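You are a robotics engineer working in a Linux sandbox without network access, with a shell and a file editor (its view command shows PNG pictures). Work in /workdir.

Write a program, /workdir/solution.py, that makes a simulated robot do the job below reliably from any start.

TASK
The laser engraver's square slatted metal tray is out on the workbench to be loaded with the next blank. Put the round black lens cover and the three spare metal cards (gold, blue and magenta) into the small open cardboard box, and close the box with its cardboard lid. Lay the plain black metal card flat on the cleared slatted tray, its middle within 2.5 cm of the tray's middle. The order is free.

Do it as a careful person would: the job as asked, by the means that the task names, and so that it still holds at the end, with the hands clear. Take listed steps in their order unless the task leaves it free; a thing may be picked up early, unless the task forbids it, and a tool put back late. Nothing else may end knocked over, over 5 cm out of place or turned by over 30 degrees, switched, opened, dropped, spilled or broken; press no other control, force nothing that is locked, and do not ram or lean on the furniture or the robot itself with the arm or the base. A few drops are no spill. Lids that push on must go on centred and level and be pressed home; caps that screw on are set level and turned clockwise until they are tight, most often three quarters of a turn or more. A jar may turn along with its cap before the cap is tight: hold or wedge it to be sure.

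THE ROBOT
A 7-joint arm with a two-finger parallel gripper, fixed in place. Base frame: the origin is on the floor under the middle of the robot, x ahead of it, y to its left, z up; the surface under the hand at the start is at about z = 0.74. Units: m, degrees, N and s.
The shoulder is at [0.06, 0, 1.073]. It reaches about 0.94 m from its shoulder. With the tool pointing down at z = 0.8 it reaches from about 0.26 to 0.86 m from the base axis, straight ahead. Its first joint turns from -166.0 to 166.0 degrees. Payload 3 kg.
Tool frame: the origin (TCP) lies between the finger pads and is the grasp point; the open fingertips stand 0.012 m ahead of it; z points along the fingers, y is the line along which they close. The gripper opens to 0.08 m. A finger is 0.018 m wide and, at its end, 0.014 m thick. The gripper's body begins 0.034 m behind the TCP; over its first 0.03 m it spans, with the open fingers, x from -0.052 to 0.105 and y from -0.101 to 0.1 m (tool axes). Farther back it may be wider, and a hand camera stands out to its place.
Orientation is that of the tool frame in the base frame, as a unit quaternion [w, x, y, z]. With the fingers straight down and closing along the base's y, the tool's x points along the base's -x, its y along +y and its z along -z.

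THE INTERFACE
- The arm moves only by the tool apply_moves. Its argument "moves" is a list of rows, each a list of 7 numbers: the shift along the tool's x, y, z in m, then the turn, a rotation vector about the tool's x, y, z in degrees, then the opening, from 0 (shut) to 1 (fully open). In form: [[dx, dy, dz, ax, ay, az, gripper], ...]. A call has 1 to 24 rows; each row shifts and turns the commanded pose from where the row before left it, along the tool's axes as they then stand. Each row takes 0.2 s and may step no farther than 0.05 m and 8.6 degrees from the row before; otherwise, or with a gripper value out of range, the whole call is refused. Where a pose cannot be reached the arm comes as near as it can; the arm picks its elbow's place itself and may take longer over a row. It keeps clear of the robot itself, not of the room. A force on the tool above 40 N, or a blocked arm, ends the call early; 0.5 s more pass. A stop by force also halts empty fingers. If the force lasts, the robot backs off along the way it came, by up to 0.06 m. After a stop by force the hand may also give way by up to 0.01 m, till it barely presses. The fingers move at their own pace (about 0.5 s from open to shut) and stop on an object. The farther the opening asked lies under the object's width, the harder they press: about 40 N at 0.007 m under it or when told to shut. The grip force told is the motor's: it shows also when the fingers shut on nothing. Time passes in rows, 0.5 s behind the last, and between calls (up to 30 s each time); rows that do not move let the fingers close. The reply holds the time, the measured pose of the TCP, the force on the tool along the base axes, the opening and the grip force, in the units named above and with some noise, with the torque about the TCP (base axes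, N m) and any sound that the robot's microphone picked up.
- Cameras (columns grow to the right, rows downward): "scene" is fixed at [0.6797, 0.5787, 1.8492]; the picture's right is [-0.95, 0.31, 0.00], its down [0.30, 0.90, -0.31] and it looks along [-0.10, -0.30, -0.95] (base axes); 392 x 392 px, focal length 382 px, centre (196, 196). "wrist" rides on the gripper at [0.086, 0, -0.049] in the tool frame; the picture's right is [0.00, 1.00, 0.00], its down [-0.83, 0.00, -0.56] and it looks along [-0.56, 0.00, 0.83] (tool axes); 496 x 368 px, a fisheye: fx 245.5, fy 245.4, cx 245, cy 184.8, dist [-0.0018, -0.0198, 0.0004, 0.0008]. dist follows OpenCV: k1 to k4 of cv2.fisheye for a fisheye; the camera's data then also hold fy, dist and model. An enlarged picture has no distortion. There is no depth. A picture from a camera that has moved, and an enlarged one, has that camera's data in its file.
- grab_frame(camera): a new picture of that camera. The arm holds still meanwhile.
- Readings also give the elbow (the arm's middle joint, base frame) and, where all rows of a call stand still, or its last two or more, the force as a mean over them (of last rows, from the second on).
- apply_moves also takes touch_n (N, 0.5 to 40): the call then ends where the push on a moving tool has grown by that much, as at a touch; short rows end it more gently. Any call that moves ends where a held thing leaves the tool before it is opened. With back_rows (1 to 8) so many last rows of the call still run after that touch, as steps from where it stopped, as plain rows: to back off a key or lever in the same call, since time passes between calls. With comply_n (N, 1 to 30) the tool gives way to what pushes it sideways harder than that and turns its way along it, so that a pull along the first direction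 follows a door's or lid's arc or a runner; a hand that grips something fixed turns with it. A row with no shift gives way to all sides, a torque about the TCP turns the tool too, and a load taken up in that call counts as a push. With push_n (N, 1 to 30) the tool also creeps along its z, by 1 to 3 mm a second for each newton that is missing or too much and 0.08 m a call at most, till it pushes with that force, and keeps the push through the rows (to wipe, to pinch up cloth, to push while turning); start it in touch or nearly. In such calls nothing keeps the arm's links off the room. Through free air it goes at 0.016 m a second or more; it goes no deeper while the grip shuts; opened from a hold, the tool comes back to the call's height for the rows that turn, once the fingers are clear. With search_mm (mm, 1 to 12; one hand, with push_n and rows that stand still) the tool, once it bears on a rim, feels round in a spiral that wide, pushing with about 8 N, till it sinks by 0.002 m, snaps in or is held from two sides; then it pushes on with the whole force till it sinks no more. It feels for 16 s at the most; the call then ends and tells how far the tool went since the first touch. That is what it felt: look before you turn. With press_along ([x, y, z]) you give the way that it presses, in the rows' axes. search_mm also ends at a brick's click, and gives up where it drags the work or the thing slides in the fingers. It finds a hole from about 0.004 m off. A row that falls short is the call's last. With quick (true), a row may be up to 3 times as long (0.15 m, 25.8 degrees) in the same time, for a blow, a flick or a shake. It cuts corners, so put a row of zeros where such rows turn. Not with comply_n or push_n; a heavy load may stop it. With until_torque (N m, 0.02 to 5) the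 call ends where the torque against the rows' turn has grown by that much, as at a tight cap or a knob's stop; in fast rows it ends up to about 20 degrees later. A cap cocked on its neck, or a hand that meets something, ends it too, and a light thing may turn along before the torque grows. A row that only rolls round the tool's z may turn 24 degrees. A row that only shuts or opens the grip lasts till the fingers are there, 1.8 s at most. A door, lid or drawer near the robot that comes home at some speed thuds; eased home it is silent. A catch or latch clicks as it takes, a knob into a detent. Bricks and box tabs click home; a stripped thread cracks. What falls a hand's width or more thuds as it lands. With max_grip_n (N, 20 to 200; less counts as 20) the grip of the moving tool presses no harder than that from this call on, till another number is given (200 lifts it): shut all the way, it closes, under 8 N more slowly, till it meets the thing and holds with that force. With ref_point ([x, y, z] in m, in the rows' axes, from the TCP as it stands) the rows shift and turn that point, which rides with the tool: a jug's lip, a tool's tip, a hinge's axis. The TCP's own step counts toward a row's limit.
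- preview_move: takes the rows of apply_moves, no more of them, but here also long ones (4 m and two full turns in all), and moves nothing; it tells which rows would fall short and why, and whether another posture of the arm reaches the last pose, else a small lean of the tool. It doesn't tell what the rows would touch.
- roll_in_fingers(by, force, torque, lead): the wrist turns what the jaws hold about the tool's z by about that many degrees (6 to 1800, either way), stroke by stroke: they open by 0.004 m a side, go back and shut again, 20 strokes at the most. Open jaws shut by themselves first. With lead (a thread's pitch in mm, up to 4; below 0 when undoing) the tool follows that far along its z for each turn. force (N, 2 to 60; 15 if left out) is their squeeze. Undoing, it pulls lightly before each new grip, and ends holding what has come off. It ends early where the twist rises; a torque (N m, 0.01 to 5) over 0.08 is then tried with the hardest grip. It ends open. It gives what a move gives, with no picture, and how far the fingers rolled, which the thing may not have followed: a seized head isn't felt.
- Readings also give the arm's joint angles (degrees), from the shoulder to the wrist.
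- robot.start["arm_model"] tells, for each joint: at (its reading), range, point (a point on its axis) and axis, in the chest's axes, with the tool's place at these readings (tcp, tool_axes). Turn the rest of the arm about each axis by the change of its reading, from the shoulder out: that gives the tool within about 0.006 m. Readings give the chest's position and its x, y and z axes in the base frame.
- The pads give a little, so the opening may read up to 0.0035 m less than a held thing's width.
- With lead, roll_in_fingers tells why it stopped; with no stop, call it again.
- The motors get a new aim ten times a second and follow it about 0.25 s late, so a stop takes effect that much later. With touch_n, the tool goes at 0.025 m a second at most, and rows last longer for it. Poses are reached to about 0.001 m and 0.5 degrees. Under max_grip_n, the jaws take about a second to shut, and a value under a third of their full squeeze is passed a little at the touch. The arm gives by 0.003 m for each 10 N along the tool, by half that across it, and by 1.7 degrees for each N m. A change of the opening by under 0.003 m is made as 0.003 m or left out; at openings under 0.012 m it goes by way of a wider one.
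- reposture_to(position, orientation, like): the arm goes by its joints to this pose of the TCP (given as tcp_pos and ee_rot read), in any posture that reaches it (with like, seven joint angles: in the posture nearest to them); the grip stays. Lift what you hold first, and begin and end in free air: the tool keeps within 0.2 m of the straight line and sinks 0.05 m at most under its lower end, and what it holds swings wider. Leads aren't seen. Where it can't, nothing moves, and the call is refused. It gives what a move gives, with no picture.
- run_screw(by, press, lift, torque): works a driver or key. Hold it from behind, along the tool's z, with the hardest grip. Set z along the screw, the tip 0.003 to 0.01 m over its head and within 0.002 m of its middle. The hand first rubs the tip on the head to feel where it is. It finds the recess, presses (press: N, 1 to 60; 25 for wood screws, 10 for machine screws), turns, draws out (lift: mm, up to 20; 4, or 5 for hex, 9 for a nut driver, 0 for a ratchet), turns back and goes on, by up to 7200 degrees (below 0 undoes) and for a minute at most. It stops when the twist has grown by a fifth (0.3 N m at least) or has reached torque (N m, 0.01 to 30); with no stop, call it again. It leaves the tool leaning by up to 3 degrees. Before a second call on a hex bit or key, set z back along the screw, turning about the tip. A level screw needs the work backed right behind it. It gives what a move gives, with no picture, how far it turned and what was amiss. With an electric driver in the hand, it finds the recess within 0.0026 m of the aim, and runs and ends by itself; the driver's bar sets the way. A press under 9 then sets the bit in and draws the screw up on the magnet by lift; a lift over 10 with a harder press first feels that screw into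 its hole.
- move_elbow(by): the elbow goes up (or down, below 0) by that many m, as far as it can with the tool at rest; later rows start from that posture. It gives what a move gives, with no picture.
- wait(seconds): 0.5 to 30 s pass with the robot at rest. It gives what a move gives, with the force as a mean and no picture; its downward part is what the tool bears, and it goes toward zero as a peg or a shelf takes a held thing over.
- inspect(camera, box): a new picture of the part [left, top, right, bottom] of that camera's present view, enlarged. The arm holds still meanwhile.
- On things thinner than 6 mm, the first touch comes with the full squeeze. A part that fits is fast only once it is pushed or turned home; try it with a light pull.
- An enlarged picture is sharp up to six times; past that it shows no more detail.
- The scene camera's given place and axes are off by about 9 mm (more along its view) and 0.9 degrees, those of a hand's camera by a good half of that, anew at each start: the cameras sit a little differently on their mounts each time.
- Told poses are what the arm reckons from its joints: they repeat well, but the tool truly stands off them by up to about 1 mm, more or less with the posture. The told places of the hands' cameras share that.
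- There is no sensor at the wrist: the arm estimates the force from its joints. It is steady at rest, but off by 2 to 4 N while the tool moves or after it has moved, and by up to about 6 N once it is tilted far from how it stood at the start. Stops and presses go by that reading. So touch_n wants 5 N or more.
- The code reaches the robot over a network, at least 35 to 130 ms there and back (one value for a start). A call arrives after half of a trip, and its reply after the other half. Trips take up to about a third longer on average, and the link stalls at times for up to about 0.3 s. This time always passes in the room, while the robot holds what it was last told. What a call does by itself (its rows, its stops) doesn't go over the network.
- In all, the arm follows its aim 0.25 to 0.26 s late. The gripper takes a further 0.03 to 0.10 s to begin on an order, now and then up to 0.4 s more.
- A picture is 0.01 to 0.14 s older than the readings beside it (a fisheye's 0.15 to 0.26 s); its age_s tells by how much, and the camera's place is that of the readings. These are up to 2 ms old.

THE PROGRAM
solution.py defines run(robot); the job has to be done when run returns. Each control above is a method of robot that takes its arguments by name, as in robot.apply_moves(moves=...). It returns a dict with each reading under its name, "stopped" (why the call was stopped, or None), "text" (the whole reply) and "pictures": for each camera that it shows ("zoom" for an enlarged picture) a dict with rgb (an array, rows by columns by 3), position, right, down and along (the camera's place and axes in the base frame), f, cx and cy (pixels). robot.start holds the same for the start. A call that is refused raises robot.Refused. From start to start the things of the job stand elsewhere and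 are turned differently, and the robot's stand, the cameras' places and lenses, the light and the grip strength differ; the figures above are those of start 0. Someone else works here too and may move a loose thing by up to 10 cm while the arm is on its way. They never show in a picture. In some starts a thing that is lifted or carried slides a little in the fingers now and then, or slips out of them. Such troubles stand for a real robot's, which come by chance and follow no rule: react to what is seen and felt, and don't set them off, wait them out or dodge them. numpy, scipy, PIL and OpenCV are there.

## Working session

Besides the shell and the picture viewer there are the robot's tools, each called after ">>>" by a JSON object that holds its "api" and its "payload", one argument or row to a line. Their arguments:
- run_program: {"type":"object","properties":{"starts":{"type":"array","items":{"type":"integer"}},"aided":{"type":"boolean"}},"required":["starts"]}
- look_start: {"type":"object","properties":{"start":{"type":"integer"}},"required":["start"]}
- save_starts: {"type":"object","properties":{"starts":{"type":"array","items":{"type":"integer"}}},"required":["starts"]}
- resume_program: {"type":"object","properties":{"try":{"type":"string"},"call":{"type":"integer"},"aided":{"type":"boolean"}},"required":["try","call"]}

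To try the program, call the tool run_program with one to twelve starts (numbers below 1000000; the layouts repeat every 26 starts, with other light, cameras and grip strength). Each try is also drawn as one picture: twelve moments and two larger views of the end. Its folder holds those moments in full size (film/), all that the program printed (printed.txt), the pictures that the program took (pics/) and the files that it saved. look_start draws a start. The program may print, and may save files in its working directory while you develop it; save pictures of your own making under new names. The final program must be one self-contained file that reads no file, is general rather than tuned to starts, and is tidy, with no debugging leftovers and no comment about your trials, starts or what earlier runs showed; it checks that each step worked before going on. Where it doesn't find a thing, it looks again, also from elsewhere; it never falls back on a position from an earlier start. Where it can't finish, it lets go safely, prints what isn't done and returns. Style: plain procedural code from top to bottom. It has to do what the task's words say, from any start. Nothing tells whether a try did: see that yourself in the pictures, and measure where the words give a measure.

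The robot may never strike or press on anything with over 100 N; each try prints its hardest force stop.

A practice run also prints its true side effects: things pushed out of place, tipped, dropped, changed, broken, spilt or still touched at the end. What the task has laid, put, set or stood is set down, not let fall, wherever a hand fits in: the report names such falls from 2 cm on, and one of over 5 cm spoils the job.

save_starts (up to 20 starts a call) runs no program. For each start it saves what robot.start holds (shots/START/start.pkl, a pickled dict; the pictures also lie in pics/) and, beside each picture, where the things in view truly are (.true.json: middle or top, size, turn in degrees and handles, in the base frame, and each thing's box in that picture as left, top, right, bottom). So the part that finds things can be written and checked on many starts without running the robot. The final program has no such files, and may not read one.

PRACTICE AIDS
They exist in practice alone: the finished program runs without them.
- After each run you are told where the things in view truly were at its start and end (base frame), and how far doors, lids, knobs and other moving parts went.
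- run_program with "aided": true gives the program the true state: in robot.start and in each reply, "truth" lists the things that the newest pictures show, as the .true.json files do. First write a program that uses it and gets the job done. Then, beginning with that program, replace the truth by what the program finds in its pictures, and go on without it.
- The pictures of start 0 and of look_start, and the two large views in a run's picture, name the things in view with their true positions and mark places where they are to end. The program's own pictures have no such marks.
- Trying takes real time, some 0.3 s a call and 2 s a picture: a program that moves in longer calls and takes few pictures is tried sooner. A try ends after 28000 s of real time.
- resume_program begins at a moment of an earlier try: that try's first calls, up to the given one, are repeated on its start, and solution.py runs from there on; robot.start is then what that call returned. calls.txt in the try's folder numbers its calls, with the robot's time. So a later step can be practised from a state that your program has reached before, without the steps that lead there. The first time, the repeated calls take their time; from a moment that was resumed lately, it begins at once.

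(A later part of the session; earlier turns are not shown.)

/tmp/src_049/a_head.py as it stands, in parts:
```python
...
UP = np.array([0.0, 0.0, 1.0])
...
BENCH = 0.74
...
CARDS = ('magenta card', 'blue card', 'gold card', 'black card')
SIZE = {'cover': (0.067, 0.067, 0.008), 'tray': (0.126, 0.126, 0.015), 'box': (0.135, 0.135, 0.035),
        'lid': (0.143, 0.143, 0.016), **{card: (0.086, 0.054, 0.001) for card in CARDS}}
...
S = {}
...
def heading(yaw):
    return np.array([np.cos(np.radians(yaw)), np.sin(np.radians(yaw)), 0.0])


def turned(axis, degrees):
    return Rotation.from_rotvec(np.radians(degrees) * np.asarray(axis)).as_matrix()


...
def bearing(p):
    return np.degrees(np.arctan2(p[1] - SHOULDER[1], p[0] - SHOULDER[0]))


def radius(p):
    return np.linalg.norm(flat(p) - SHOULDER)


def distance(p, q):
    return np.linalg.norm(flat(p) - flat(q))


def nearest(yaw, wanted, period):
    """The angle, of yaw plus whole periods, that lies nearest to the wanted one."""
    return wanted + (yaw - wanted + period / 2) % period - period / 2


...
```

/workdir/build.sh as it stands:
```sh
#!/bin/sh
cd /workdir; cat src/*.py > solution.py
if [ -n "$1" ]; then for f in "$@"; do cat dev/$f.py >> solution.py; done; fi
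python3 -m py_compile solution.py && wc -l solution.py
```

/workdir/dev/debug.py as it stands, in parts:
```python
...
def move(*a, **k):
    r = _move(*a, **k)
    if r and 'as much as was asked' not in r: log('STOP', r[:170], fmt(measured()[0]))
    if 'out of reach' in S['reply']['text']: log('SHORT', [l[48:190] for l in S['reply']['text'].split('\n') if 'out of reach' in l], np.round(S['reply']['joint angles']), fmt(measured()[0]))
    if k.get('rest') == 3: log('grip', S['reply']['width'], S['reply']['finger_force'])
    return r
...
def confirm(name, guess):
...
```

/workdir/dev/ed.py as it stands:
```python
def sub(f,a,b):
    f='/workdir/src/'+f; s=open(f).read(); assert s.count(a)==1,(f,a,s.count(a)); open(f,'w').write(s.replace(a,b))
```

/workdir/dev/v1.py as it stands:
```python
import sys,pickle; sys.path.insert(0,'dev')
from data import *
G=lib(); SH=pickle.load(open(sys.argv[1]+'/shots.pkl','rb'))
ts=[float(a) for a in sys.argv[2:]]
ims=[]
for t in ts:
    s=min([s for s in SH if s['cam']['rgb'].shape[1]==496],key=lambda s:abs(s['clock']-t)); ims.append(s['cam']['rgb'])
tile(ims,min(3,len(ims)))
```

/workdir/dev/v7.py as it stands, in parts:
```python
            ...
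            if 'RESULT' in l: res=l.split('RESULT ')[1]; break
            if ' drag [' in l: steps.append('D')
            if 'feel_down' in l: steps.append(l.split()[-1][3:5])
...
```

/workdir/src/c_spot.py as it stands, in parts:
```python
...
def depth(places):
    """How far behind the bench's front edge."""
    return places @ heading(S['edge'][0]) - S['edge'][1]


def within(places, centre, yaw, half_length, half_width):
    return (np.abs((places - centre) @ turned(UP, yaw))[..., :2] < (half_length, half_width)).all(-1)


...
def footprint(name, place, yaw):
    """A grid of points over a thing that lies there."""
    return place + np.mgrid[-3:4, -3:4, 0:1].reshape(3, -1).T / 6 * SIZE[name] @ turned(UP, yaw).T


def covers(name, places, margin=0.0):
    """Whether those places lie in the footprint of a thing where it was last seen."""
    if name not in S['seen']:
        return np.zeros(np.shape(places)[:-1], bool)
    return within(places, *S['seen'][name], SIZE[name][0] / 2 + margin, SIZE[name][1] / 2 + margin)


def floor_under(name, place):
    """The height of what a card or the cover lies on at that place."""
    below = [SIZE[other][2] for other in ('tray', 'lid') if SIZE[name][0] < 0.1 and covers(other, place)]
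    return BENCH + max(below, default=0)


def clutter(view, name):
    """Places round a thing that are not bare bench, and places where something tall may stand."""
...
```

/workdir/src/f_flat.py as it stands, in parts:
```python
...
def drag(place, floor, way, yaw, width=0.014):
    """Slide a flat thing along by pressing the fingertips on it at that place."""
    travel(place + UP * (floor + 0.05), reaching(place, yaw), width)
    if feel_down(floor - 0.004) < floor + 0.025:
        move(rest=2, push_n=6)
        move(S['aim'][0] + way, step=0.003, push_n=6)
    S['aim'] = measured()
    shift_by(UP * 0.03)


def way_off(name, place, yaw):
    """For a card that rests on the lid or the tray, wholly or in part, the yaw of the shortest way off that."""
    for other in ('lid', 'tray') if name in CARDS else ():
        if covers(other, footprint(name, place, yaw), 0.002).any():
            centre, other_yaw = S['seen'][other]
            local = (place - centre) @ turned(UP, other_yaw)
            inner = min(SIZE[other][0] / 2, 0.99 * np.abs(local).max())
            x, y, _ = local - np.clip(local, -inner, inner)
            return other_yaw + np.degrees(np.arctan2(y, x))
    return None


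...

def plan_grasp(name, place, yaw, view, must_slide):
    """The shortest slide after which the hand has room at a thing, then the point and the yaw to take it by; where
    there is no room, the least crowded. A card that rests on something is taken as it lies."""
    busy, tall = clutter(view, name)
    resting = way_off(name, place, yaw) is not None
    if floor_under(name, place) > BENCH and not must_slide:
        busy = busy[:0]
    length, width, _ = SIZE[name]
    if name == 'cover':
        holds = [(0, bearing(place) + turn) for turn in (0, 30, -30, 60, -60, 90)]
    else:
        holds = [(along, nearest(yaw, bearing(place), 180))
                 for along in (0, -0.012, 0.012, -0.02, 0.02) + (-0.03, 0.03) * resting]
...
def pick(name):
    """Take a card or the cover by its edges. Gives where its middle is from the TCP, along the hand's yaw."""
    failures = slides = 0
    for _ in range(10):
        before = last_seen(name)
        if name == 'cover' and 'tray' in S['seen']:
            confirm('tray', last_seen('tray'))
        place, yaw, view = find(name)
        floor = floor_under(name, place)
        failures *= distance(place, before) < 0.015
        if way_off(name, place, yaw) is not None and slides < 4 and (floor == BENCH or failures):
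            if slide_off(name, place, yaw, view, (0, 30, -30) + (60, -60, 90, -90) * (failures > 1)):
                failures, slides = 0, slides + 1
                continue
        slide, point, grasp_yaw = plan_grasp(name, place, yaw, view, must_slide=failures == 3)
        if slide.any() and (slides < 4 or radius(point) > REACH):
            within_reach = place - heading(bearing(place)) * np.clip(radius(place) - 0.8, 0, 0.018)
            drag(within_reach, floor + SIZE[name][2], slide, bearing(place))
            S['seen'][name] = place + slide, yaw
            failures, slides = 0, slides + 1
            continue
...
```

>>> {"api": "run_program", "payload": {
  "starts": [20,12,9,17],
  "aided": true
}}

```text
start 20: the program crashed; ended at 77 s after 55 calls; force stops 0; side effects: none; picture: runs/052_start20/film.png
truly, at the start (base frame, m): black lens cover middle [0.304, 0.587, 0.759], turned -45.0 degrees; small mailing box middle [0.664, 0.555, 0.757], turned -140.0 degrees; metal card middle [0.238, 0.702, 0.74], turned 70.0 degrees; metal card middle [0.424, 0.423, 0.74], turned -141.0 degrees; metal card middle [0.467, 0.354, 0.74], turned -45.0 degrees; mailing box lid middle [0.612, 0.341, 0.748], turned -40.0 degrees; metal card middle [0.306, 0.76, 0.74], turned -45.0 degrees; slatted laser bed top [0.304, 0.587, 0.755], turned -44.0 degrees; slatted aluminium tray middle [0.304, 0.587, 0.747], turned -45.0 degrees
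truly, at the end (base frame, m): black lens cover middle [0.304, 0.587, 0.759], turned -45.0 degrees; small mailing box middle [0.664, 0.555, 0.757], turned -140.0 degrees; metal card middle [0.238, 0.702, 0.74], turned 70.0 degrees; metal card middle [0.546, 0.428, 0.749], turned 174.0 degrees; metal card middle [0.467, 0.354, 0.74], turned -45.0 degrees; mailing box lid middle [0.612, 0.341, 0.748], turned -41.0 degrees; metal card middle [0.306, 0.76, 0.74], turned -45.0 degrees; slatted laser bed top [0.304, 0.587, 0.755], turned -44.0 degrees; slatted aluminium tray middle [0.304, 0.587, 0.747], turned -45.0 degrees; grey spacer middle [0.427, 0.758, 0.748], turned -45.0 degrees
truly, parts that move: amber laser shield slides from 0 (shut) to 165 (open) mm: 165 at the start, 165 to 165 on the way, 165 at the end
Traceback (most recent call last):
  File "solution.py", line 1318, in run
    try: _r(robot)
         ~~^^^^^^^
  File "solution.py", line 1266, in run
    try: _run(robot)
         ~~~~^^^^^^^
  File "solution.py", line 1173, in run
    if achieve(get_bearings, tries=3):
       ~~~~~~~^^^^^^^^^^^^^^^^^^^^^^^
  File "solution.py", line 1144, in achieve
    if step(*arguments):
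       ~~~~^^^^^^^^^^^^
  File "solution.py", line 1306, in get_bearings
    ok = achieve(lift, name, tries=4)
  File "solution.py", line 1144, in achieve
    if step(*arguments):
       ~~~~^^^^^^^^^^^^
  File "solution.py", line 1291, in lift
    pick(name); carry(flat(S['aim'][0]) + UP * (RIM + 0.008 + TIP)); return True
    ~~~~^^^^^^
  File "solution.py", line 1207, in g
    try: r = f(*a, **k)
             ~^^^^^^^^^
  File "solution.py", line 669, in pick
    if slide_off(name, place, yaw, view, (0, 30, -30) + (60, -60, 90, -90) * (failures > 1)):
                                                        ~~~~~~~~~~~~~~~~~~~^~~~~~~~~~~~~~~~
TypeError: can't multiply sequence by non-int of type 'numpy.bool'

start 12: the program crashed; ended at 52 s after 39 calls; force stops 0; side effects: metal card was let fall 3 cm into its place; picture: runs/052_start12/film.png
truly, at the start (base frame, m): black lens cover middle [0.63, 0.15, 0.759], turned -90.0 degrees; small mailing box middle [0.866, -0.083, 0.757], turned 83.0 degrees; metal card middle [0.552, 0.633, 0.74], turned 119.0 degrees; metal card middle [0.708, 0.029, 0.74], turned 122.0 degrees; metal card middle [0.59, -0.266, 0.74], turned -73.0 degrees; mailing box lid middle [0.633, -0.123, 0.748], turned 89.0 degrees; metal card middle [0.676, 0.349, 0.74], turned -90.0 degrees; slatted laser bed top [0.63, 0.15, 0.755], turned -89.0 degrees; slatted aluminium tray middle [0.63, 0.15, 0.747], turned -90.0 degrees
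truly, at the end (base frame, m): black lens cover middle [0.63, 0.15, 0.759], turned -90.0 degrees; small mailing box middle [0.866, -0.083, 0.757], turned 83.0 degrees; metal card middle [0.552, 0.633, 0.74], turned 119.0 degrees; metal card middle [0.685, -0.036, 0.75], turned 89.0 degrees; metal card middle [0.59, -0.266, 0.74], turned -73.0 degrees; mailing box lid middle [0.633, -0.123, 0.748], turned 89.0 degrees; metal card middle [0.676, 0.349, 0.74], turned -90.0 degrees; slatted laser bed top [0.63, 0.15, 0.755], turned -89.0 degrees; slatted aluminium tray middle [0.63, 0.15, 0.747], turned -90.0 degrees; grey spacer middle [0.838, 0.184, 0.748], turned -90.0 degrees; grey spacer middle [0.897, 0.184, 0.748], turned -90.0 degrees
truly, parts that move: amber laser shield slides from 0 (shut) to 165 (open) mm: 165 at the start, 165 to 165 on the way, 165 at the end
Traceback (most recent call last):
  File "solution.py", line 1318, in run
    try: _r(robot)
         ~~^^^^^^^
  File "solution.py", line 1266, in run
    try: _run(robot)
         ~~~~^^^^^^^
  File "solution.py", line 1173, in run
    if achieve(get_bearings, tries=3):
       ~~~~~~~^^^^^^^^^^^^^^^^^^^^^^^
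  File "solution.py", line 1144, in achieve
    if step(*arguments):
       ~~~~^^^^^^^^^^^^
  File "solution.py", line 1306, in get_bearings
    ok = achieve(lift, name, tries=4)
  File "solution.py", line 1144, in achieve
    if step(*arguments):
       ~~~~^^^^^^^^^^^^
  File "solution.py", line 1291, in lift
    pick(name); carry(flat(S['aim'][0]) + UP * (RIM + 0.008 + TIP)); return True
    ~~~~^^^^^^
  File "solution.py", line 1207, in g
    try: r = f(*a, **k)
             ~^^^^^^^^^
  File "solution.py", line 669, in pick
    if slide_off(name, place, yaw, view, (0, 30, -30) + (60, -60, 90, -90) * (failures > 1)):
                                                        ~~~~~~~~~~~~~~~~~~~^~~~~~~~~~~~~~~~
TypeError: can't multiply sequence by non-int of type 'numpy.bool'

start 9: the program crashed; ended at 62 s after 43 calls; force stops 0; side effects: none; picture: runs/052_start9/film.png
truly, at the start (base frame, m): black lens cover middle [0.339, 0.339, 0.759], turned -45.0 degrees; small mailing box middle [0.701, 0.38, 0.757], turned -30.0 degrees; metal card middle [0.086, 0.571, 0.74], turned -5.0 degrees; metal card middle [0.495, 0.214, 0.74], turned 155.0 degrees; metal card middle [0.462, 0.095, 0.74], turned -153.0 degrees; mailing box lid middle [0.668, 0.046, 0.748], turned -111.0 degrees; metal card middle [0.256, 0.447, 0.74], turned -45.0 degrees; slatted laser bed top [0.339, 0.339, 0.755], turned -44.0 degrees; slatted aluminium tray middle [0.339, 0.339, 0.747], turned -45.0 degrees; grey spacer middle [0.462, 0.51, 0.748], turned -45.0 degrees; grey spacer middle [0.504, 0.552, 0.748], turned -45.0 degrees
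truly, at the end (base frame, m): black lens cover middle [0.339, 0.339, 0.759], turned -45.0 degrees; small mailing box middle [0.701, 0.38, 0.757], turned -30.0 degrees; metal card middle [0.086, 0.571, 0.74], turned -5.0 degrees; metal card middle [0.573, 0.069, 0.75], turned 65.0 degrees; metal card middle [0.462, 0.095, 0.74], turned -153.0 degrees; mailing box lid middle [0.668, 0.046, 0.748], turned -111.0 degrees; metal card middle [0.256, 0.447, 0.74], turned -45.0 degrees; slatted laser bed top [0.339, 0.339, 0.755], turned -44.0 degrees; slatted aluminium tray middle [0.339, 0.339, 0.747], turned -45.0 degrees
truly, parts that move: amber laser shield slides from 0 (shut) to 165 (open) mm: 165 at the start, 165 to 165 on the way, 165 at the end
Traceback (most recent call last):
  File "solution.py", line 1318, in run
    try: _r(robot)
         ~~^^^^^^^
  File "solution.py", line 1266, in run
    try: _run(robot)
         ~~~~^^^^^^^
  File "solution.py", line 1173, in run
    if achieve(get_bearings, tries=3):
       ~~~~~~~^^^^^^^^^^^^^^^^^^^^^^^
  File "solution.py", line 1144, in achieve
    if step(*arguments):
       ~~~~^^^^^^^^^^^^
  File "solution.py", line 1306, in get_bearings
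    ok = achieve(lift, name, tries=4)
  File "solution.py", line 1144, in achieve
    if step(*arguments):
       ~~~~^^^^^^^^^^^^
  File "solution.py", line 1291, in lift
    pick(name); carry(flat(S['aim'][0]) + UP * (RIM + 0.008 + TIP)); return True
    ~~~~^^^^^^
  File "solution.py", line 1207, in g
    try: r = f(*a, **k)
             ~^^^^^^^^^
  File "solution.py", line 669, in pick
    if slide_off(name, place, yaw, view, (0, 30, -30) + (60, -60, 90, -90) * (failures > 1)):
                                                        ~~~~~~~~~~~~~~~~~~~^~~~~~~~~~~~~~~~
TypeError: can't multiply sequence by non-int of type 'numpy.bool'

start 17: the program crashed; ended at 75 s after 49 calls; force stops 0; side effects: metal card was let fall 3 cm into its place; picture: runs/052_start17/film.png
truly, at the start (base frame, m): black lens cover middle [0.41, 0.552, 0.759], turned -45.0 degrees; small mailing box middle [0.803, 0.389, 0.757], turned 39.0 degrees; metal card middle [0.063, 0.776, 0.74], turned 123.0 degrees; metal card middle [0.465, 0.451, 0.74], turned -35.0 degrees; metal card middle [0.6, 0.323, 0.74], turned 108.0 degrees; mailing box lid middle [0.679, 0.203, 0.748], turned 139.0 degrees; metal card middle [0.33, 0.629, 0.74], turned -45.0 degrees; slatted laser bed top [0.41, 0.552, 0.755], turned -44.0 degrees; slatted aluminium tray middle [0.41, 0.552, 0.747], turned -45.0 degrees
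truly, at the end (base frame, m): black lens cover middle [0.41, 0.552, 0.759], turned -45.0 degrees; small mailing box middle [0.803, 0.389, 0.757], turned 39.0 degrees; metal card middle [0.063, 0.776, 0.74], turned 123.0 degrees; metal card middle [0.714, 0.298, 0.75], turned -119.0 degrees; metal card middle [0.6, 0.323, 0.74], turned 108.0 degrees; mailing box lid middle [0.679, 0.203, 0.748], turned 139.0 degrees; metal card middle [0.33, 0.629, 0.74], turned -45.0 degrees; slatted laser bed top [0.41, 0.552, 0.755], turned -44.0 degrees; slatted aluminium tray middle [0.41, 0.552, 0.747], turned -45.0 degrees
truly, parts that move: amber laser shield slides from 0 (shut) to 165 (open) mm: 165 at the start, 165 to 165 on the way, 165 at the end
Traceback (most recent call last):
  File "solution.py", line 1318, in run
    try: _r(robot)
         ~~^^^^^^^
  File "solution.py", line 1266, in run
    try: _run(robot)
         ~~~~^^^^^^^
  File "solution.py", line 1173, in run
    if achieve(get_bearings, tries=3):
       ~~~~~~~^^^^^^^^^^^^^^^^^^^^^^^
  File "solution.py", line 1144, in achieve
    if step(*arguments):
       ~~~~^^^^^^^^^^^^
  File "solution.py", line 1306, in get_bearings
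    ok = achieve(lift, name, tries=4)
  File "solution.py", line 1144, in achieve
    if step(*arguments):
       ~~~~^^^^^^^^^^^^
  File "solution.py", line 1291, in lift
    pick(name); carry(flat(S['aim'][0]) + UP * (RIM + 0.008 + TIP)); return True
    ~~~~^^^^^^
  File "solution.py", line 1207, in g
    try: r = f(*a, **k)
             ~^^^^^^^^^
  File "solution.py", line 669, in pick
    if slide_off(name, place, yaw, view, (0, 30, -30) + (60, -60, 90, -90) * (failures > 1)):
                                                        ~~~~~~~~~~~~~~~~~~~^~~~~~~~~~~~~~~~
TypeError: can't multiply sequence by non-int of type 'numpy.bool'
```

```bash
cd /workdir && python3 dev/v7.py 052
```

```text
12 50 tilt 21 ? |
17 73 tilt 16 ? |
20 76 tilt 11 ? |
9 56 tilt 13 ? |
5 trials 4 not plain
```

```bash
cd /workdir && python3 - <<'E'
import sys; sys.path.insert(0,'dev')
from ed import sub
sub('f_flat.py','''        failures *= distance(place, before) < 0.015
''','''        if distance(place, before) > 0.015:
            failures = 0
''')
E
./build.sh debug force_edge
```

```text
1321 solution.py
```

>>> {"api": "run_program", "payload": {
  "starts": [20,12,9,17],
  "aided": true
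}}

```text
start 20: the program ran to its end; ended at 647 s after 449 calls; force stops 3, the hardest at 40 N; side effects: none; picture: runs/053_start20/film.png
truly, at the start (base frame, m): black lens cover middle [0.304, 0.587, 0.759], turned -45.0 degrees; small mailing box middle [0.664, 0.555, 0.757], turned -140.0 degrees; metal card middle [0.238, 0.702, 0.74], turned 70.0 degrees; metal card middle [0.424, 0.423, 0.74], turned -141.0 degrees; metal card middle [0.467, 0.354, 0.74], turned -45.0 degrees; mailing box lid middle [0.612, 0.341, 0.748], turned -40.0 degrees; metal card middle [0.306, 0.76, 0.74], turned -45.0 degrees; slatted laser bed top [0.304, 0.587, 0.755], turned -44.0 degrees; slatted aluminium tray middle [0.304, 0.587, 0.747], turned -45.0 degrees
truly, at the end (base frame, m): black lens cover middle [0.304, 0.587, 0.759], turned -45.0 degrees; small mailing box middle [0.675, 0.57, 0.757], turned -139.0 degrees; metal card middle [0.238, 0.702, 0.74], turned 70.0 degrees; metal card middle [0.365, 0.451, 0.753], turned 126.0 degrees; metal card middle [0.387, 0.317, 0.74], turned 38.0 degrees; mailing box lid middle [0.443, 0.41, 0.748], turned -16.0 degrees; metal card middle [0.306, 0.76, 0.74], turned -45.0 degrees; slatted laser bed top [0.304, 0.587, 0.755], turned -44.0 degrees; slatted aluminium tray middle [0.304, 0.587, 0.747], turned -45.0 degrees; grey spacer middle [0.427, 0.758, 0.748], turned -45.0 degrees; grey spacer middle [0.468, 0.799, 0.748], turned -45.0 degrees
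truly, parts that move: amber laser shield slides from 0 (shut) to 165 (open) mm: 165 at the start, 165 to 165 on the way, 165 at the end

start 12: the program ran to its end; ended at 1304 s after 945 calls; force stops 5, the hardest at 40 N; side effects: none; picture: runs/053_start12/film.png
truly, at the start (base frame, m): black lens cover middle [0.63, 0.15, 0.759], turned -90.0 degrees; small mailing box middle [0.866, -0.083, 0.757], turned 83.0 degrees; metal card middle [0.552, 0.633, 0.74], turned 119.0 degrees; metal card middle [0.708, 0.029, 0.74], turned 122.0 degrees; metal card middle [0.59, -0.266, 0.74], turned -73.0 degrees; mailing box lid middle [0.633, -0.123, 0.748], turned 89.0 degrees; metal card middle [0.676, 0.349, 0.74], turned -90.0 degrees; slatted laser bed top [0.63, 0.15, 0.755], turned -89.0 degrees; slatted aluminium tray middle [0.63, 0.15, 0.747], turned -90.0 degrees
truly, at the end (base frame, m): black lens cover middle [0.835, -0.083, 0.75], turned -112.0 degrees; small mailing box middle [0.849, -0.083, 0.757], turned 83.0 degrees; metal card middle [0.836, -0.082, 0.754], turned 83.0 degrees; mailing box lid middle [0.639, -0.1, 0.748], turned 104.0 degrees; metal card middle [0.612, 0.283, 0.74], turned -50.0 degrees; slatted laser bed top [0.63, 0.15, 0.755], turned -89.0 degrees; slatted aluminium tray middle [0.63, 0.15, 0.747], turned -90.0 degrees; grey spacer middle [0.838, 0.184, 0.748], turned -90.0 degrees; grey spacer middle [0.897, 0.184, 0.748], turned -90.0 degrees; engraved slate coaster middle [0.894, 0.564, 0.743], turned -79.0 degrees; bubble wrap sleeve middle [0.899, 0.566, 0.74], its own corners [[0.824, 0.622, 0.74], [0.838, 0.495, 0.74], [0.973, 0.51, 0.74], [0.96, 0.637, 0.74]], 100% lying open
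truly, parts that move: amber laser shield slides from 0 (shut) to 165 (open) mm: 165 at the start, 165 to 165 on the way, 165 at the end

start 9: the program ran to its end; ended at 1386 s after 968 calls; force stops 5, the hardest at 40 N; side effects: none; picture: runs/053_start9/film.png
truly, at the start (base frame, m): black lens cover middle [0.339, 0.339, 0.759], turned -45.0 degrees; small mailing box middle [0.701, 0.38, 0.757], turned -30.0 degrees; metal card middle [0.086, 0.571, 0.74], turned -5.0 degrees; metal card middle [0.495, 0.214, 0.74], turned 155.0 degrees; metal card middle [0.462, 0.095, 0.74], turned -153.0 degrees; mailing box lid middle [0.668, 0.046, 0.748], turned -111.0 degrees; metal card middle [0.256, 0.447, 0.74], turned -45.0 degrees; slatted laser bed top [0.339, 0.339, 0.755], turned -44.0 degrees; slatted aluminium tray middle [0.339, 0.339, 0.747], turned -45.0 degrees; grey spacer middle [0.462, 0.51, 0.748], turned -45.0 degrees; grey spacer middle [0.504, 0.552, 0.748], turned -45.0 degrees
truly, at the end (base frame, m): black lens cover middle [0.698, 0.38, 0.75], turned -36.0 degrees; small mailing box middle [0.701, 0.38, 0.757], turned -30.0 degrees; metal card middle [0.701, 0.384, 0.754], turned -30.0 degrees; metal card middle [0.699, 0.381, 0.745], turned -30.0 degrees; mailing box lid middle [0.642, 0.044, 0.748], turned -120.0 degrees; metal card middle [0.425, 0.247, 0.74], turned 141.0 degrees; slatted laser bed top [0.342, 0.341, 0.755], turned -43.0 degrees; slatted aluminium tray middle [0.342, 0.341, 0.747], turned -44.0 degrees; grey spacer middle [0.462, 0.51, 0.748], turned -45.0 degrees; grey spacer middle [0.504, 0.552, 0.748], turned -45.0 degrees
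truly, parts that move: amber laser shield slides from 0 (shut) to 165 (open) mm: 165 at the start, 165 to 165 on the way, 165 at the end

start 17: the program ran to its end; ended at 466 s after 332 calls; force stops 0; side effects: box lid is still touched; metal card was let fall 3 cm into its place; picture: runs/053_start17/film.png
truly, at the start (base frame, m): black lens cover middle [0.41, 0.552, 0.759], turned -45.0 degrees; small mailing box middle [0.803, 0.389, 0.757], turned 39.0 degrees; metal card middle [0.063, 0.776, 0.74], turned 123.0 degrees; metal card middle [0.465, 0.451, 0.74], turned -35.0 degrees; metal card middle [0.6, 0.323, 0.74], turned 108.0 degrees; mailing box lid middle [0.679, 0.203, 0.748], turned 139.0 degrees; metal card middle [0.33, 0.629, 0.74], turned -45.0 degrees; slatted laser bed top [0.41, 0.552, 0.755], turned -44.0 degrees; slatted aluminium tray middle [0.41, 0.552, 0.747], turned -45.0 degrees
truly, at the end (base frame, m): black lens cover middle [0.41, 0.552, 0.759], turned -45.0 degrees; small mailing box middle [0.803, 0.389, 0.757], turned 39.0 degrees; metal card middle [0.063, 0.776, 0.74], turned 123.0 degrees; metal card middle [0.728, 0.288, 0.753], turned -81.0 degrees; metal card middle [0.6, 0.323, 0.74], turned 108.0 degrees; mailing box lid middle [0.691, 0.208, 0.748], turned 138.0 degrees; metal card middle [0.33, 0.629, 0.74], turned -45.0 degrees; slatted laser bed top [0.41, 0.552, 0.755], turned -44.0 degrees; slatted aluminium tray middle [0.41, 0.552, 0.747], turned -45.0 degrees
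truly, parts that move: amber laser shield slides from 0 (shut) to 165 (open) mm: 165 at the start, 165 to 165 on the way, 165 at the end
```

```bash
cd /workdir && python3 dev/v7.py 053
```

```text
12 73 tilt 0 mage lid True 32 s, moved 0 | D 40 4 G
12 113 tilt 10 mage lid True 52 s, moved 1 | D 42 40 G slip 4 G
12 686 tilt 18 gold tray True 64 s, moved 0 | D 44 F D 44 D 40 4 G
12 756 tilt 17 gold tray True 66 s, moved 0 | D 43 F D 43 D 40 40 F G
12 828 tilt 0 gold tray True 14 s, moved 0 | 4 G
12 848 tilt 12 gold tray True 101 s, moved 0 | D 42 D 43 F D 43 D 40 4 G
12 956 tilt 15 gold tray True 47 s, moved 0 | D 44 D 40 39 G
12 1120 tilt 2 blac tray True 83 s, moved 0 | D 41 D 40 39 G slip 40 G
12 1210 tilt 10 blac tray True 83 s, moved 0 | D 42 F D 40 4 G slip 39 G
17 71 tilt 15 mage lid False 394 s, moved 13 | 55 55 55 55 55 55 55 55 55 55 55 55 55 55 55 55 55 55 55 55 55 55 55 55
20 58 tilt 0 mage lid False 588 s, moved 183 | 56 g D 44 D 55 56 55 56 D 55 F 56 55 56 55 55 55 D 56 D 56 F 56
9 73 tilt 19 mage lid True 72 s, moved 3 | D 44 D 44 D 40 40 G
9 155 tilt 15 mage lid True 106 s, moved 1 | D 43 D 42 D 42 D 44 39 G
9 268 tilt 15 mage lid True 115 s, moved 30 | D 43 D 44 D 40 39 F g D 40 39 G
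9 584 tilt 12 gold tray True 68 s, moved 1 | D 43 D 43 D 42 4 G
9 658 tilt 19 gold tray True 51 s, moved 0 | D 45 D 40 40 G
9 715 tilt 0 gold tray True 103 s, moved 2 | 51 50 D 42 D 40 39 G
9 869 tilt 14 gold tray True 200 s, moved 5 | D 4 F D 43 D 43 D 43 41 g 41 g 41 g 41 g 41 g 54 D 40 39 G
9 1282 tilt 166 blac tray True 93 s, moved 0 | D 45 S D 40 F 40 G
24 trials 19 not plain
```

```bash
cd /workdir && f() { awk -v a=$2 -v b=$3 '$1>=a && $1<=b' runs/053_start$1/log.txt | grep "LAID\|drag\|feel_down\|STOP\|plan_grasp\|grip\|slide_off" | grep -v "True$" | sed 's/the force on the tool passed its limit at//; s/(the readings.*measured one//; s/magenta card\|gold card//' | cut -c1-110; echo; }; f 12 686 735; f 9 869 960; f 20 58 150; f 17 70 95
```

```text
686.0  LAID [0.647, 0.227, 0.749] 18
687.2    drag [(650,251,0) 0.74 (0,30,0) 90 0]
696.0     feel_down [0.736] -> 0.7442
699.1     STOP stopped in row 7:  40 N  (650,267,752)
703.6    drag [(651,254,0) 0.74 (0,30,0) 90 0]
712.3     feel_down [0.736] -> 0.7442
720.6   plan_grasp [ (650,255,0) 0 V] -> [(-48,36,0) (602,291,0) 0]
720.6   drag [(650,255,0) 0.741 (-48,36,0) 23.35]
728.0    feel_down [0.737] -> 0.7405

869.2  LAID [0.424, 0.319, 0.751] 14
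870.5    drag [(462,362,0) 0.74 (58,15,0) 44 0]
879.0     feel_down [0.736] -> 0.74
881.2     STOP stopped in row 3:  40 N  (463,362,752)
886.3    drag [(436,274,0) 0.74 (21,-22,0) -46 0]
895.5     feel_down [0.736] -> 0.7438
904.3    drag [(439,271,0) 0.74 (21,-22,0) -46 0]
913.5     feel_down [0.736] -> 0.7431
922.2    drag [(442,270,0) 0.74 (21,-22,0) -46 0]
931.4     feel_down [0.736] -> 0.7438
940.2   plan_grasp [ (438,310,0) 72 V] -> [(0,0,0) (429,282,0) 72]
948.0   feel_down [0.736] -> 0.7414
951.7   grip 0.0515 0.2
958.0   plan_grasp [ (438,309,0) 72 V] -> [(0,0,0) (429,280,0) 72]

 59.1   plan_grasp [ (577,406,0) 12 V] -> [(0,0,0) (577,406,0) 12]
 67.2   feel_down [0.752] -> 0.756
 70.7   grip 0.0517 0.2
 76.3    drag [(524,426,0) 0.74 (-46,39,0) -40.51 0]
 85.4     feel_down [0.736] -> 0.7445
108.1   plan_grasp [ (535,452,0) 32 V] -> [(-115,34,0) (420,486,0) 32]
108.1   drag [(535,452,0) 0.741 (-115,34,0) 43.62]
115.3    feel_down [0.737] -> 0.7558
139.4   plan_grasp [ (445,480,0) 36 V] -> [(0,0,0) (455,487,0) 36]
146.6   feel_down [0.736] -> 0.756

 71.4  LAID [0.713, 0.282, 0.754] 15
 72.8   slide_off [ (720,287,0) 4 V [0 30 -30]] -> False
 72.8   plan_grasp [ (720,287,0) 4 V] -> [(0,0,0) (720,287,0) 4]
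 79.5   feel_down [0.736] -> 0.7555
 82.4   slide_off [ (718,288,0) 4 V [0 30 -30]] -> False
 82.4   plan_grasp [ (718,288,0) 4 V] -> [(0,0,0) (718,288,0) 4]
 89.2   feel_down [0.736] -> 0.7558
 92.1   slide_off [ (718,288,0) 4 V [0 30 -30 60 -60 90 -90]] -> False
 92.1   plan_grasp [ (718,288,0) 4 V] -> [(0,0,0) (706,287,0) 4]
```

View /tmp/a.png

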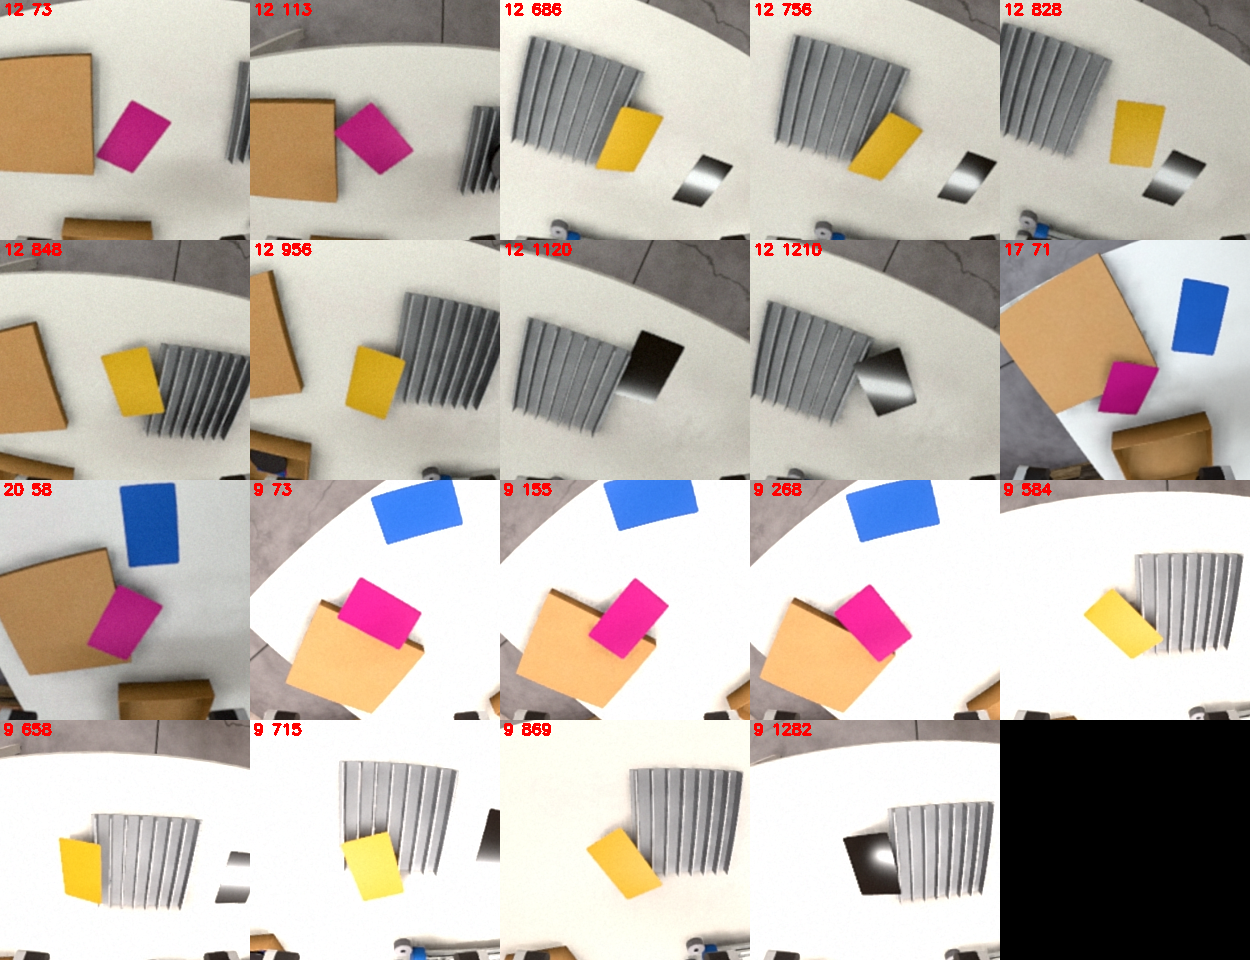

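```bash
cd /workdir && python3 - <<'E'
import sys; sys.path.insert(0,'dev')
from ed import sub
s=open('src/f_flat.py').read()
a=s.index('def way_off('); b=s.index('def plan_grasp')
s=s[:a]+'''def support(name, place, yaw):
    """The lid or the tray, if a card rests on one of them wholly or in part."""
    for other in ('lid', 'tray') if name in CARDS else ():
        if covers(other, footprint(name, place, yaw), 0.002).any():
            return other
    return None


def slide_off(name, other, view, turns):
    """Slide a card off what it rests on, at one of those turns from the straight way down, where there is bare bench.
    It is pressed near its lowest part, where the bench bears it. Gives whether it was slid."""
    busy, tall = clutter(view, name)
    (place, yaw), (centre, other_yaw) = S['seen'][name], S['seen'][other]
    local = (place - centre) @ turned(UP, other_yaw)
    inner = min(SIZE[other][0] / 2, 0.99 * np.abs(local).max())
    x, y, _ = local - np.clip(local, -inner, inner)
    down = other_yaw + np.degrees(np.arctan2(y, x))
    points = footprint(name, place, yaw)
    out = points @ heading(down)
    low = points[out > out.max() - 0.012].mean(0) - heading(down) * 0.007
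    hand_yaw = nearest(down, bearing(low), 180)
    for far, turn in itertools.product((0.035, 0.05, 0.065, 0.08), turns):
        slide = far * heading(down + turn)
        if (within(busy, place + slide, yaw, *np.divide(SIZE[name][:2], 2)).sum() < 6 and depth(place + slide) > 0.05
                and within(tall, low + slide, hand_yaw, 0.06, 0.11).sum() < 6 and radius(low + slide) < 0.8):
            drag(low, floor_under(name, low), slide, hand_yaw, 0.0)
            S['seen'][name] = place + slide, yaw
            confirm(other, centre)
            return True
    return False


'''+s[b:]
open('src/f_flat.py','w').write(s)
sub('f_flat.py',"resting = way_off(name, place, yaw) is not None","resting = support(name, place, yaw) is not None")
sub('f_flat.py','''        if way_off(name, place, yaw) is not None and slides < 4 and (floor == BENCH or failures):
            if slide_off(name, place, yaw, view, (0, 30, -30) + (60, -60, 90, -90) * (failures > 1)):
''','''        other = support(name, place, yaw)
        if other and slides < 4 and (floor == BENCH or failures > 1):
            if slide_off(name, other, view, (40, -40, 20, -20, 60, -60, 0) + (90, -90) * (failures > 1)):
''')
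sub('f_flat.py',"move(S['aim'][0] + way, step=0.003, push_n=6)","move(S['aim'][0] + way, step=0.003, push_n=6, touch_n=20)")
s=open('dev/v7.py').read()
s=s.replace("if ' drag [' in l: steps.append('D')","if ' drag [' in l: steps.append('D' if l.rstrip().endswith(' 0]') else 'd')").replace("(D \\d\\d )?\\d\\d G","(D \\d\\d? )?(d \\d\\d? )?\\d\\d? G").replace("<6","<15")
open('dev/v7.py','w').write(s)
E
./build.sh debug force_edge
```

```text
1324 solution.py
```

>>> {"api": "run_program", "payload": {
  "starts": [20,12,9,3],
  "aided": true
}}

```text
start 20: the program ran to its end; ended at 903 s after 652 calls; force stops 0; side effects: none; picture: runs/054_start20/film.png
truly, at the start (base frame, m): black lens cover middle [0.304, 0.587, 0.759], turned -45.0 degrees; small mailing box middle [0.664, 0.555, 0.757], turned -140.0 degrees; metal card middle [0.238, 0.702, 0.74], turned 70.0 degrees; metal card middle [0.424, 0.423, 0.74], turned -141.0 degrees; metal card middle [0.467, 0.354, 0.74], turned -45.0 degrees; mailing box lid middle [0.612, 0.341, 0.748], turned -40.0 degrees; metal card middle [0.306, 0.76, 0.74], turned -45.0 degrees; slatted laser bed top [0.304, 0.587, 0.755], turned -44.0 degrees; slatted aluminium tray middle [0.304, 0.587, 0.747], turned -45.0 degrees
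truly, at the end (base frame, m): black lens cover middle [0.637, 0.525, 0.75], turned -73.0 degrees; small mailing box middle [0.646, 0.537, 0.757], turned -140.0 degrees; metal card middle [0.638, 0.526, 0.754], turned -50.0 degrees; metal card middle [0.632, 0.528, 0.744], turned 130.0 degrees; mailing box lid middle [0.614, 0.346, 0.748], turned -41.0 degrees; metal card middle [0.384, 0.494, 0.74], turned -46.0 degrees; slatted laser bed top [0.303, 0.588, 0.755], turned -44.0 degrees; slatted aluminium tray middle [0.303, 0.588, 0.747], turned -45.0 degrees; grey spacer middle [0.427, 0.758, 0.748], turned -45.0 degrees; grey spacer middle [0.468, 0.799, 0.748], turned -45.0 degrees
truly, parts that move: amber laser shield slides from 0 (shut) to 165 (open) mm: 165 at the start, 165 to 165 on the way, 165 at the end

start 12: the program ran to its end; ended at 1032 s after 740 calls; force stops 0; side effects: none; picture: runs/054_start12/film.png
truly, at the start (base frame, m): black lens cover middle [0.63, 0.15, 0.759], turned -90.0 degrees; small mailing box middle [0.866, -0.083, 0.757], turned 83.0 degrees; metal card middle [0.552, 0.633, 0.74], turned 119.0 degrees; metal card middle [0.708, 0.029, 0.74], turned 122.0 degrees; metal card middle [0.59, -0.266, 0.74], turned -73.0 degrees; mailing box lid middle [0.633, -0.123, 0.748], turned 89.0 degrees; metal card middle [0.676, 0.349, 0.74], turned -90.0 degrees; slatted laser bed top [0.63, 0.15, 0.755], turned -89.0 degrees; slatted aluminium tray middle [0.63, 0.15, 0.747], turned -90.0 degrees
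truly, at the end (base frame, m): black lens cover middle [0.837, -0.08, 0.75], turned -111.0 degrees; small mailing box middle [0.851, -0.081, 0.757], turned 83.0 degrees; metal card middle [0.837, -0.08, 0.754], turned 84.0 degrees; metal card middle [0.839, -0.087, 0.745], turned -100.0 degrees; mailing box lid middle [0.65, -0.114, 0.748], turned 87.0 degrees; metal card middle [0.685, 0.197, 0.755], turned -30.0 degrees; slatted laser bed top [0.633, 0.149, 0.755], turned -89.0 degrees; slatted aluminium tray middle [0.633, 0.149, 0.747], turned -90.0 degrees; grey spacer middle [0.838, 0.184, 0.748], turned -90.0 degrees; grey spacer middle [0.897, 0.184, 0.748], turned -90.0 degrees
truly, parts that move: amber laser shield slides from 0 (shut) to 165 (open) mm: 165 at the start, 165 to 165 on the way, 165 at the end

start 9: the program ran to its end; ended at 959 s after 688 calls; force stops 1, the hardest at 40 N; side effects: none; picture: runs/054_start9/film.png
truly, at the start (base frame, m): black lens cover middle [0.339, 0.339, 0.759], turned -45.0 degrees; small mailing box middle [0.701, 0.38, 0.757], turned -30.0 degrees; metal card middle [0.086, 0.571, 0.74], turned -5.0 degrees; metal card middle [0.495, 0.214, 0.74], turned 155.0 degrees; metal card middle [0.462, 0.095, 0.74], turned -153.0 degrees; mailing box lid middle [0.668, 0.046, 0.748], turned -111.0 degrees; metal card middle [0.256, 0.447, 0.74], turned -45.0 degrees; slatted laser bed top [0.339, 0.339, 0.755], turned -44.0 degrees; slatted aluminium tray middle [0.339, 0.339, 0.747], turned -45.0 degrees; grey spacer middle [0.462, 0.51, 0.748], turned -45.0 degrees; grey spacer middle [0.504, 0.552, 0.748], turned -45.0 degrees
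truly, at the end (base frame, m): black lens cover middle [0.702, 0.384, 0.75], turned -39.0 degrees; small mailing box middle [0.701, 0.38, 0.757], turned -30.0 degrees; metal card middle [0.698, 0.382, 0.754], turned -30.0 degrees; mailing box lid middle [0.656, 0.051, 0.748], turned -115.0 degrees; metal card middle [0.453, 0.275, 0.74], turned -50.0 degrees; slatted laser bed top [0.339, 0.341, 0.755], turned -44.0 degrees; slatted aluminium tray middle [0.339, 0.341, 0.747], turned -45.0 degrees; grey spacer middle [0.462, 0.51, 0.748], turned -45.0 degrees; grey spacer middle [0.504, 0.552, 0.748], turned -45.0 degrees
truly, parts that move: amber laser shield slides from 0 (shut) to 165 (open) mm: 165 at the start, 165 to 165 on the way, 165 at the end

start 3: the program ran to its end; ended at 902 s after 637 calls; force stops 0; side effects: none; picture: runs/054_start3/film.png
truly, at the start (base frame, m): black lens cover middle [0.375, 0.516, 0.759], turned -45.0 degrees; small mailing box middle [0.631, 0.504, 0.757], turned -22.0 degrees; metal card middle [0.015, 0.841, 0.74], turned -65.0 degrees; metal card middle [0.563, 0.272, 0.74], turned -35.0 degrees; metal card middle [0.649, 0.217, 0.74], turned -117.0 degrees; mailing box lid middle [0.764, 0.302, 0.748], turned -45.0 degrees; metal card middle [0.218, 0.75, 0.74], turned -45.0 degrees; slatted laser bed top [0.375, 0.516, 0.755], turned -44.0 degrees; slatted aluminium tray middle [0.375, 0.516, 0.747], turned -45.0 degrees; grey spacer middle [0.497, 0.687, 0.748], turned -45.0 degrees
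truly, at the end (base frame, m): black lens cover middle [0.633, 0.502, 0.75], turned -36.0 degrees; small mailing box middle [0.634, 0.504, 0.757], turned -22.0 degrees; metal card middle [0.635, 0.503, 0.754], turned -22.0 degrees; mailing box lid middle [0.74, 0.309, 0.748], turned -52.0 degrees; metal card middle [0.296, 0.614, 0.74], turned -24.0 degrees; slatted laser bed top [0.372, 0.516, 0.755], turned -45.0 degrees; slatted aluminium tray middle [0.372, 0.516, 0.747], turned -45.0 degrees; grey spacer middle [0.497, 0.687, 0.748], turned -45.0 degrees; grey spacer middle [0.539, 0.729, 0.748], turned -45.0 degrees; engraved slate coaster middle [0.268, 0.995, 0.743], turned -34.0 degrees; bubble wrap sleeve middle [0.27, 1.0, 0.74], its own corners [[0.178, 0.987, 0.74], [0.277, 0.907, 0.74], [0.362, 1.014, 0.74], [0.263, 1.093, 0.74]], 100% lying open
truly, parts that move: amber laser shield slides from 0 (shut) to 165 (open) mm: 165 at the start, 165 to 165 on the way, 165 at the end; laser stop button slides from 0 (shut) to 5 (open) mm: 0 at the start, 0 to 0 on the way, 0 at the end
```

```bash
cd /workdir && python3 dev/v7.py 054
```

```text
12 50 tilt 0 mage lid True 50 s, moved 0 | 4 g 39 G slip 39 G
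12 107 tilt 14 mage lid True 55 s, moved 18 | D 47 D 44 39 G
12 169 tilt 22 mage lid True 68 s, moved 2 | D 48 D 47 d 40 4 G
12 416 tilt 13 gold tray True 54 s, moved 0 | D 45 39 G slip 39 G
12 478 tilt 14 gold tray True 66 s, moved 0 | D 44 D 44 39 G
12 549 tilt 12 gold tray True 65 s, moved 0 | D 44 D 40 39 G
12 621 tilt 19 gold tray True 53 s, moved 1 | D 47 D 41 4 G
12 680 tilt 13 gold tray True 53 s, moved 0 | D 44 D 43 39 G
12 877 tilt 19 blac tray True 74 s, moved 0 | D 47 D 40 39 G
20 55 tilt 15 mage lid True 56 s, moved 5 | D 46 D 45 40 G
20 489 tilt 19 gold tray True 53 s, moved 0 | D 45 D 43 40 G
20 548 tilt 22 gold tray True 81 s, moved 1 | D 45 D 47 d 40 40 G
3 75 tilt 17 mage lid True 96 s, moved 26 | D 45 D 45 D 45 39 G
3 361 tilt 18 gold tray True 88 s, moved 4 | 54 g D 46 D 41 d 40 39 G
3 511 tilt 17 gold tray True 82 s, moved 0 | D 45 D 46 d 40 4 G
9 53 tilt 14 mage lid True 74 s, moved 6 | D 45 D 46 d 40 4 G
9 155 tilt 11 mage lid True 64 s, moved 8 | D 44 D 44 39 G
9 420 tilt 0 gold tray True 70 s, moved 0 | d 41 d 41 d 41 d 40 4 G
9 497 tilt 17 gold tray True 53 s, moved 0 | D 46 D 40 39 G
9 599 tilt 2 gold tray True 65 s, moved 0 | D 41 d 40 4 G slip 39 G
9 760 tilt 16 blac tray True 48 s, moved 1 | D F 48 39 G
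44 trials 21 not plain
```

```bash
cd /workdir && awk '$1>=419 && $1<=492' runs/054_start9/log.txt | grep "LAID\|drag\|feel_down\|STOP\|plan_grasp" | cut -c1-120; python3 dev/v1.py runs/054_start9 421 437 452
```

```text
419.9  LAID [0.256, 0.447, 0.74] 0
421.2   plan_grasp [gold card (247,453,0) 56 V] -> [(-28,11,0) (219,465,0) 56]
421.2   drag [(247,453,0) 0.741 (-28,11,0) 67.59]
428.0    feel_down [0.737] -> 0.7414
435.1   plan_grasp [gold card (239,460,0) 56 V] -> [(-28,11,0) (211,471,0) 56]
435.1   drag [(239,460,0) 0.741 (-28,11,0) 68.78]
442.1    feel_down [0.737] -> 0.7414
449.1   plan_grasp [gold card (220,468,0) 56 V] -> [(-28,10,0) (191,478,0) 56]
449.1   drag [(220,468,0) 0.741 (-28,10,0) 71.15]
456.1    feel_down [0.737] -> 0.7414
463.3   plan_grasp [gold card (197,476,0) 54 V] -> [(-29,8,0) (169,485,0) 54]
463.3   drag [(197,476,0) 0.741 (-29,8,0) 73.91]
470.6    feel_down [0.737] -> 0.7406
477.6   plan_grasp [gold card (173,485,0) 54 V] -> [(0,0,0) (173,485,0) 54]
485.1   feel_down [0.736] -> 0.74
```

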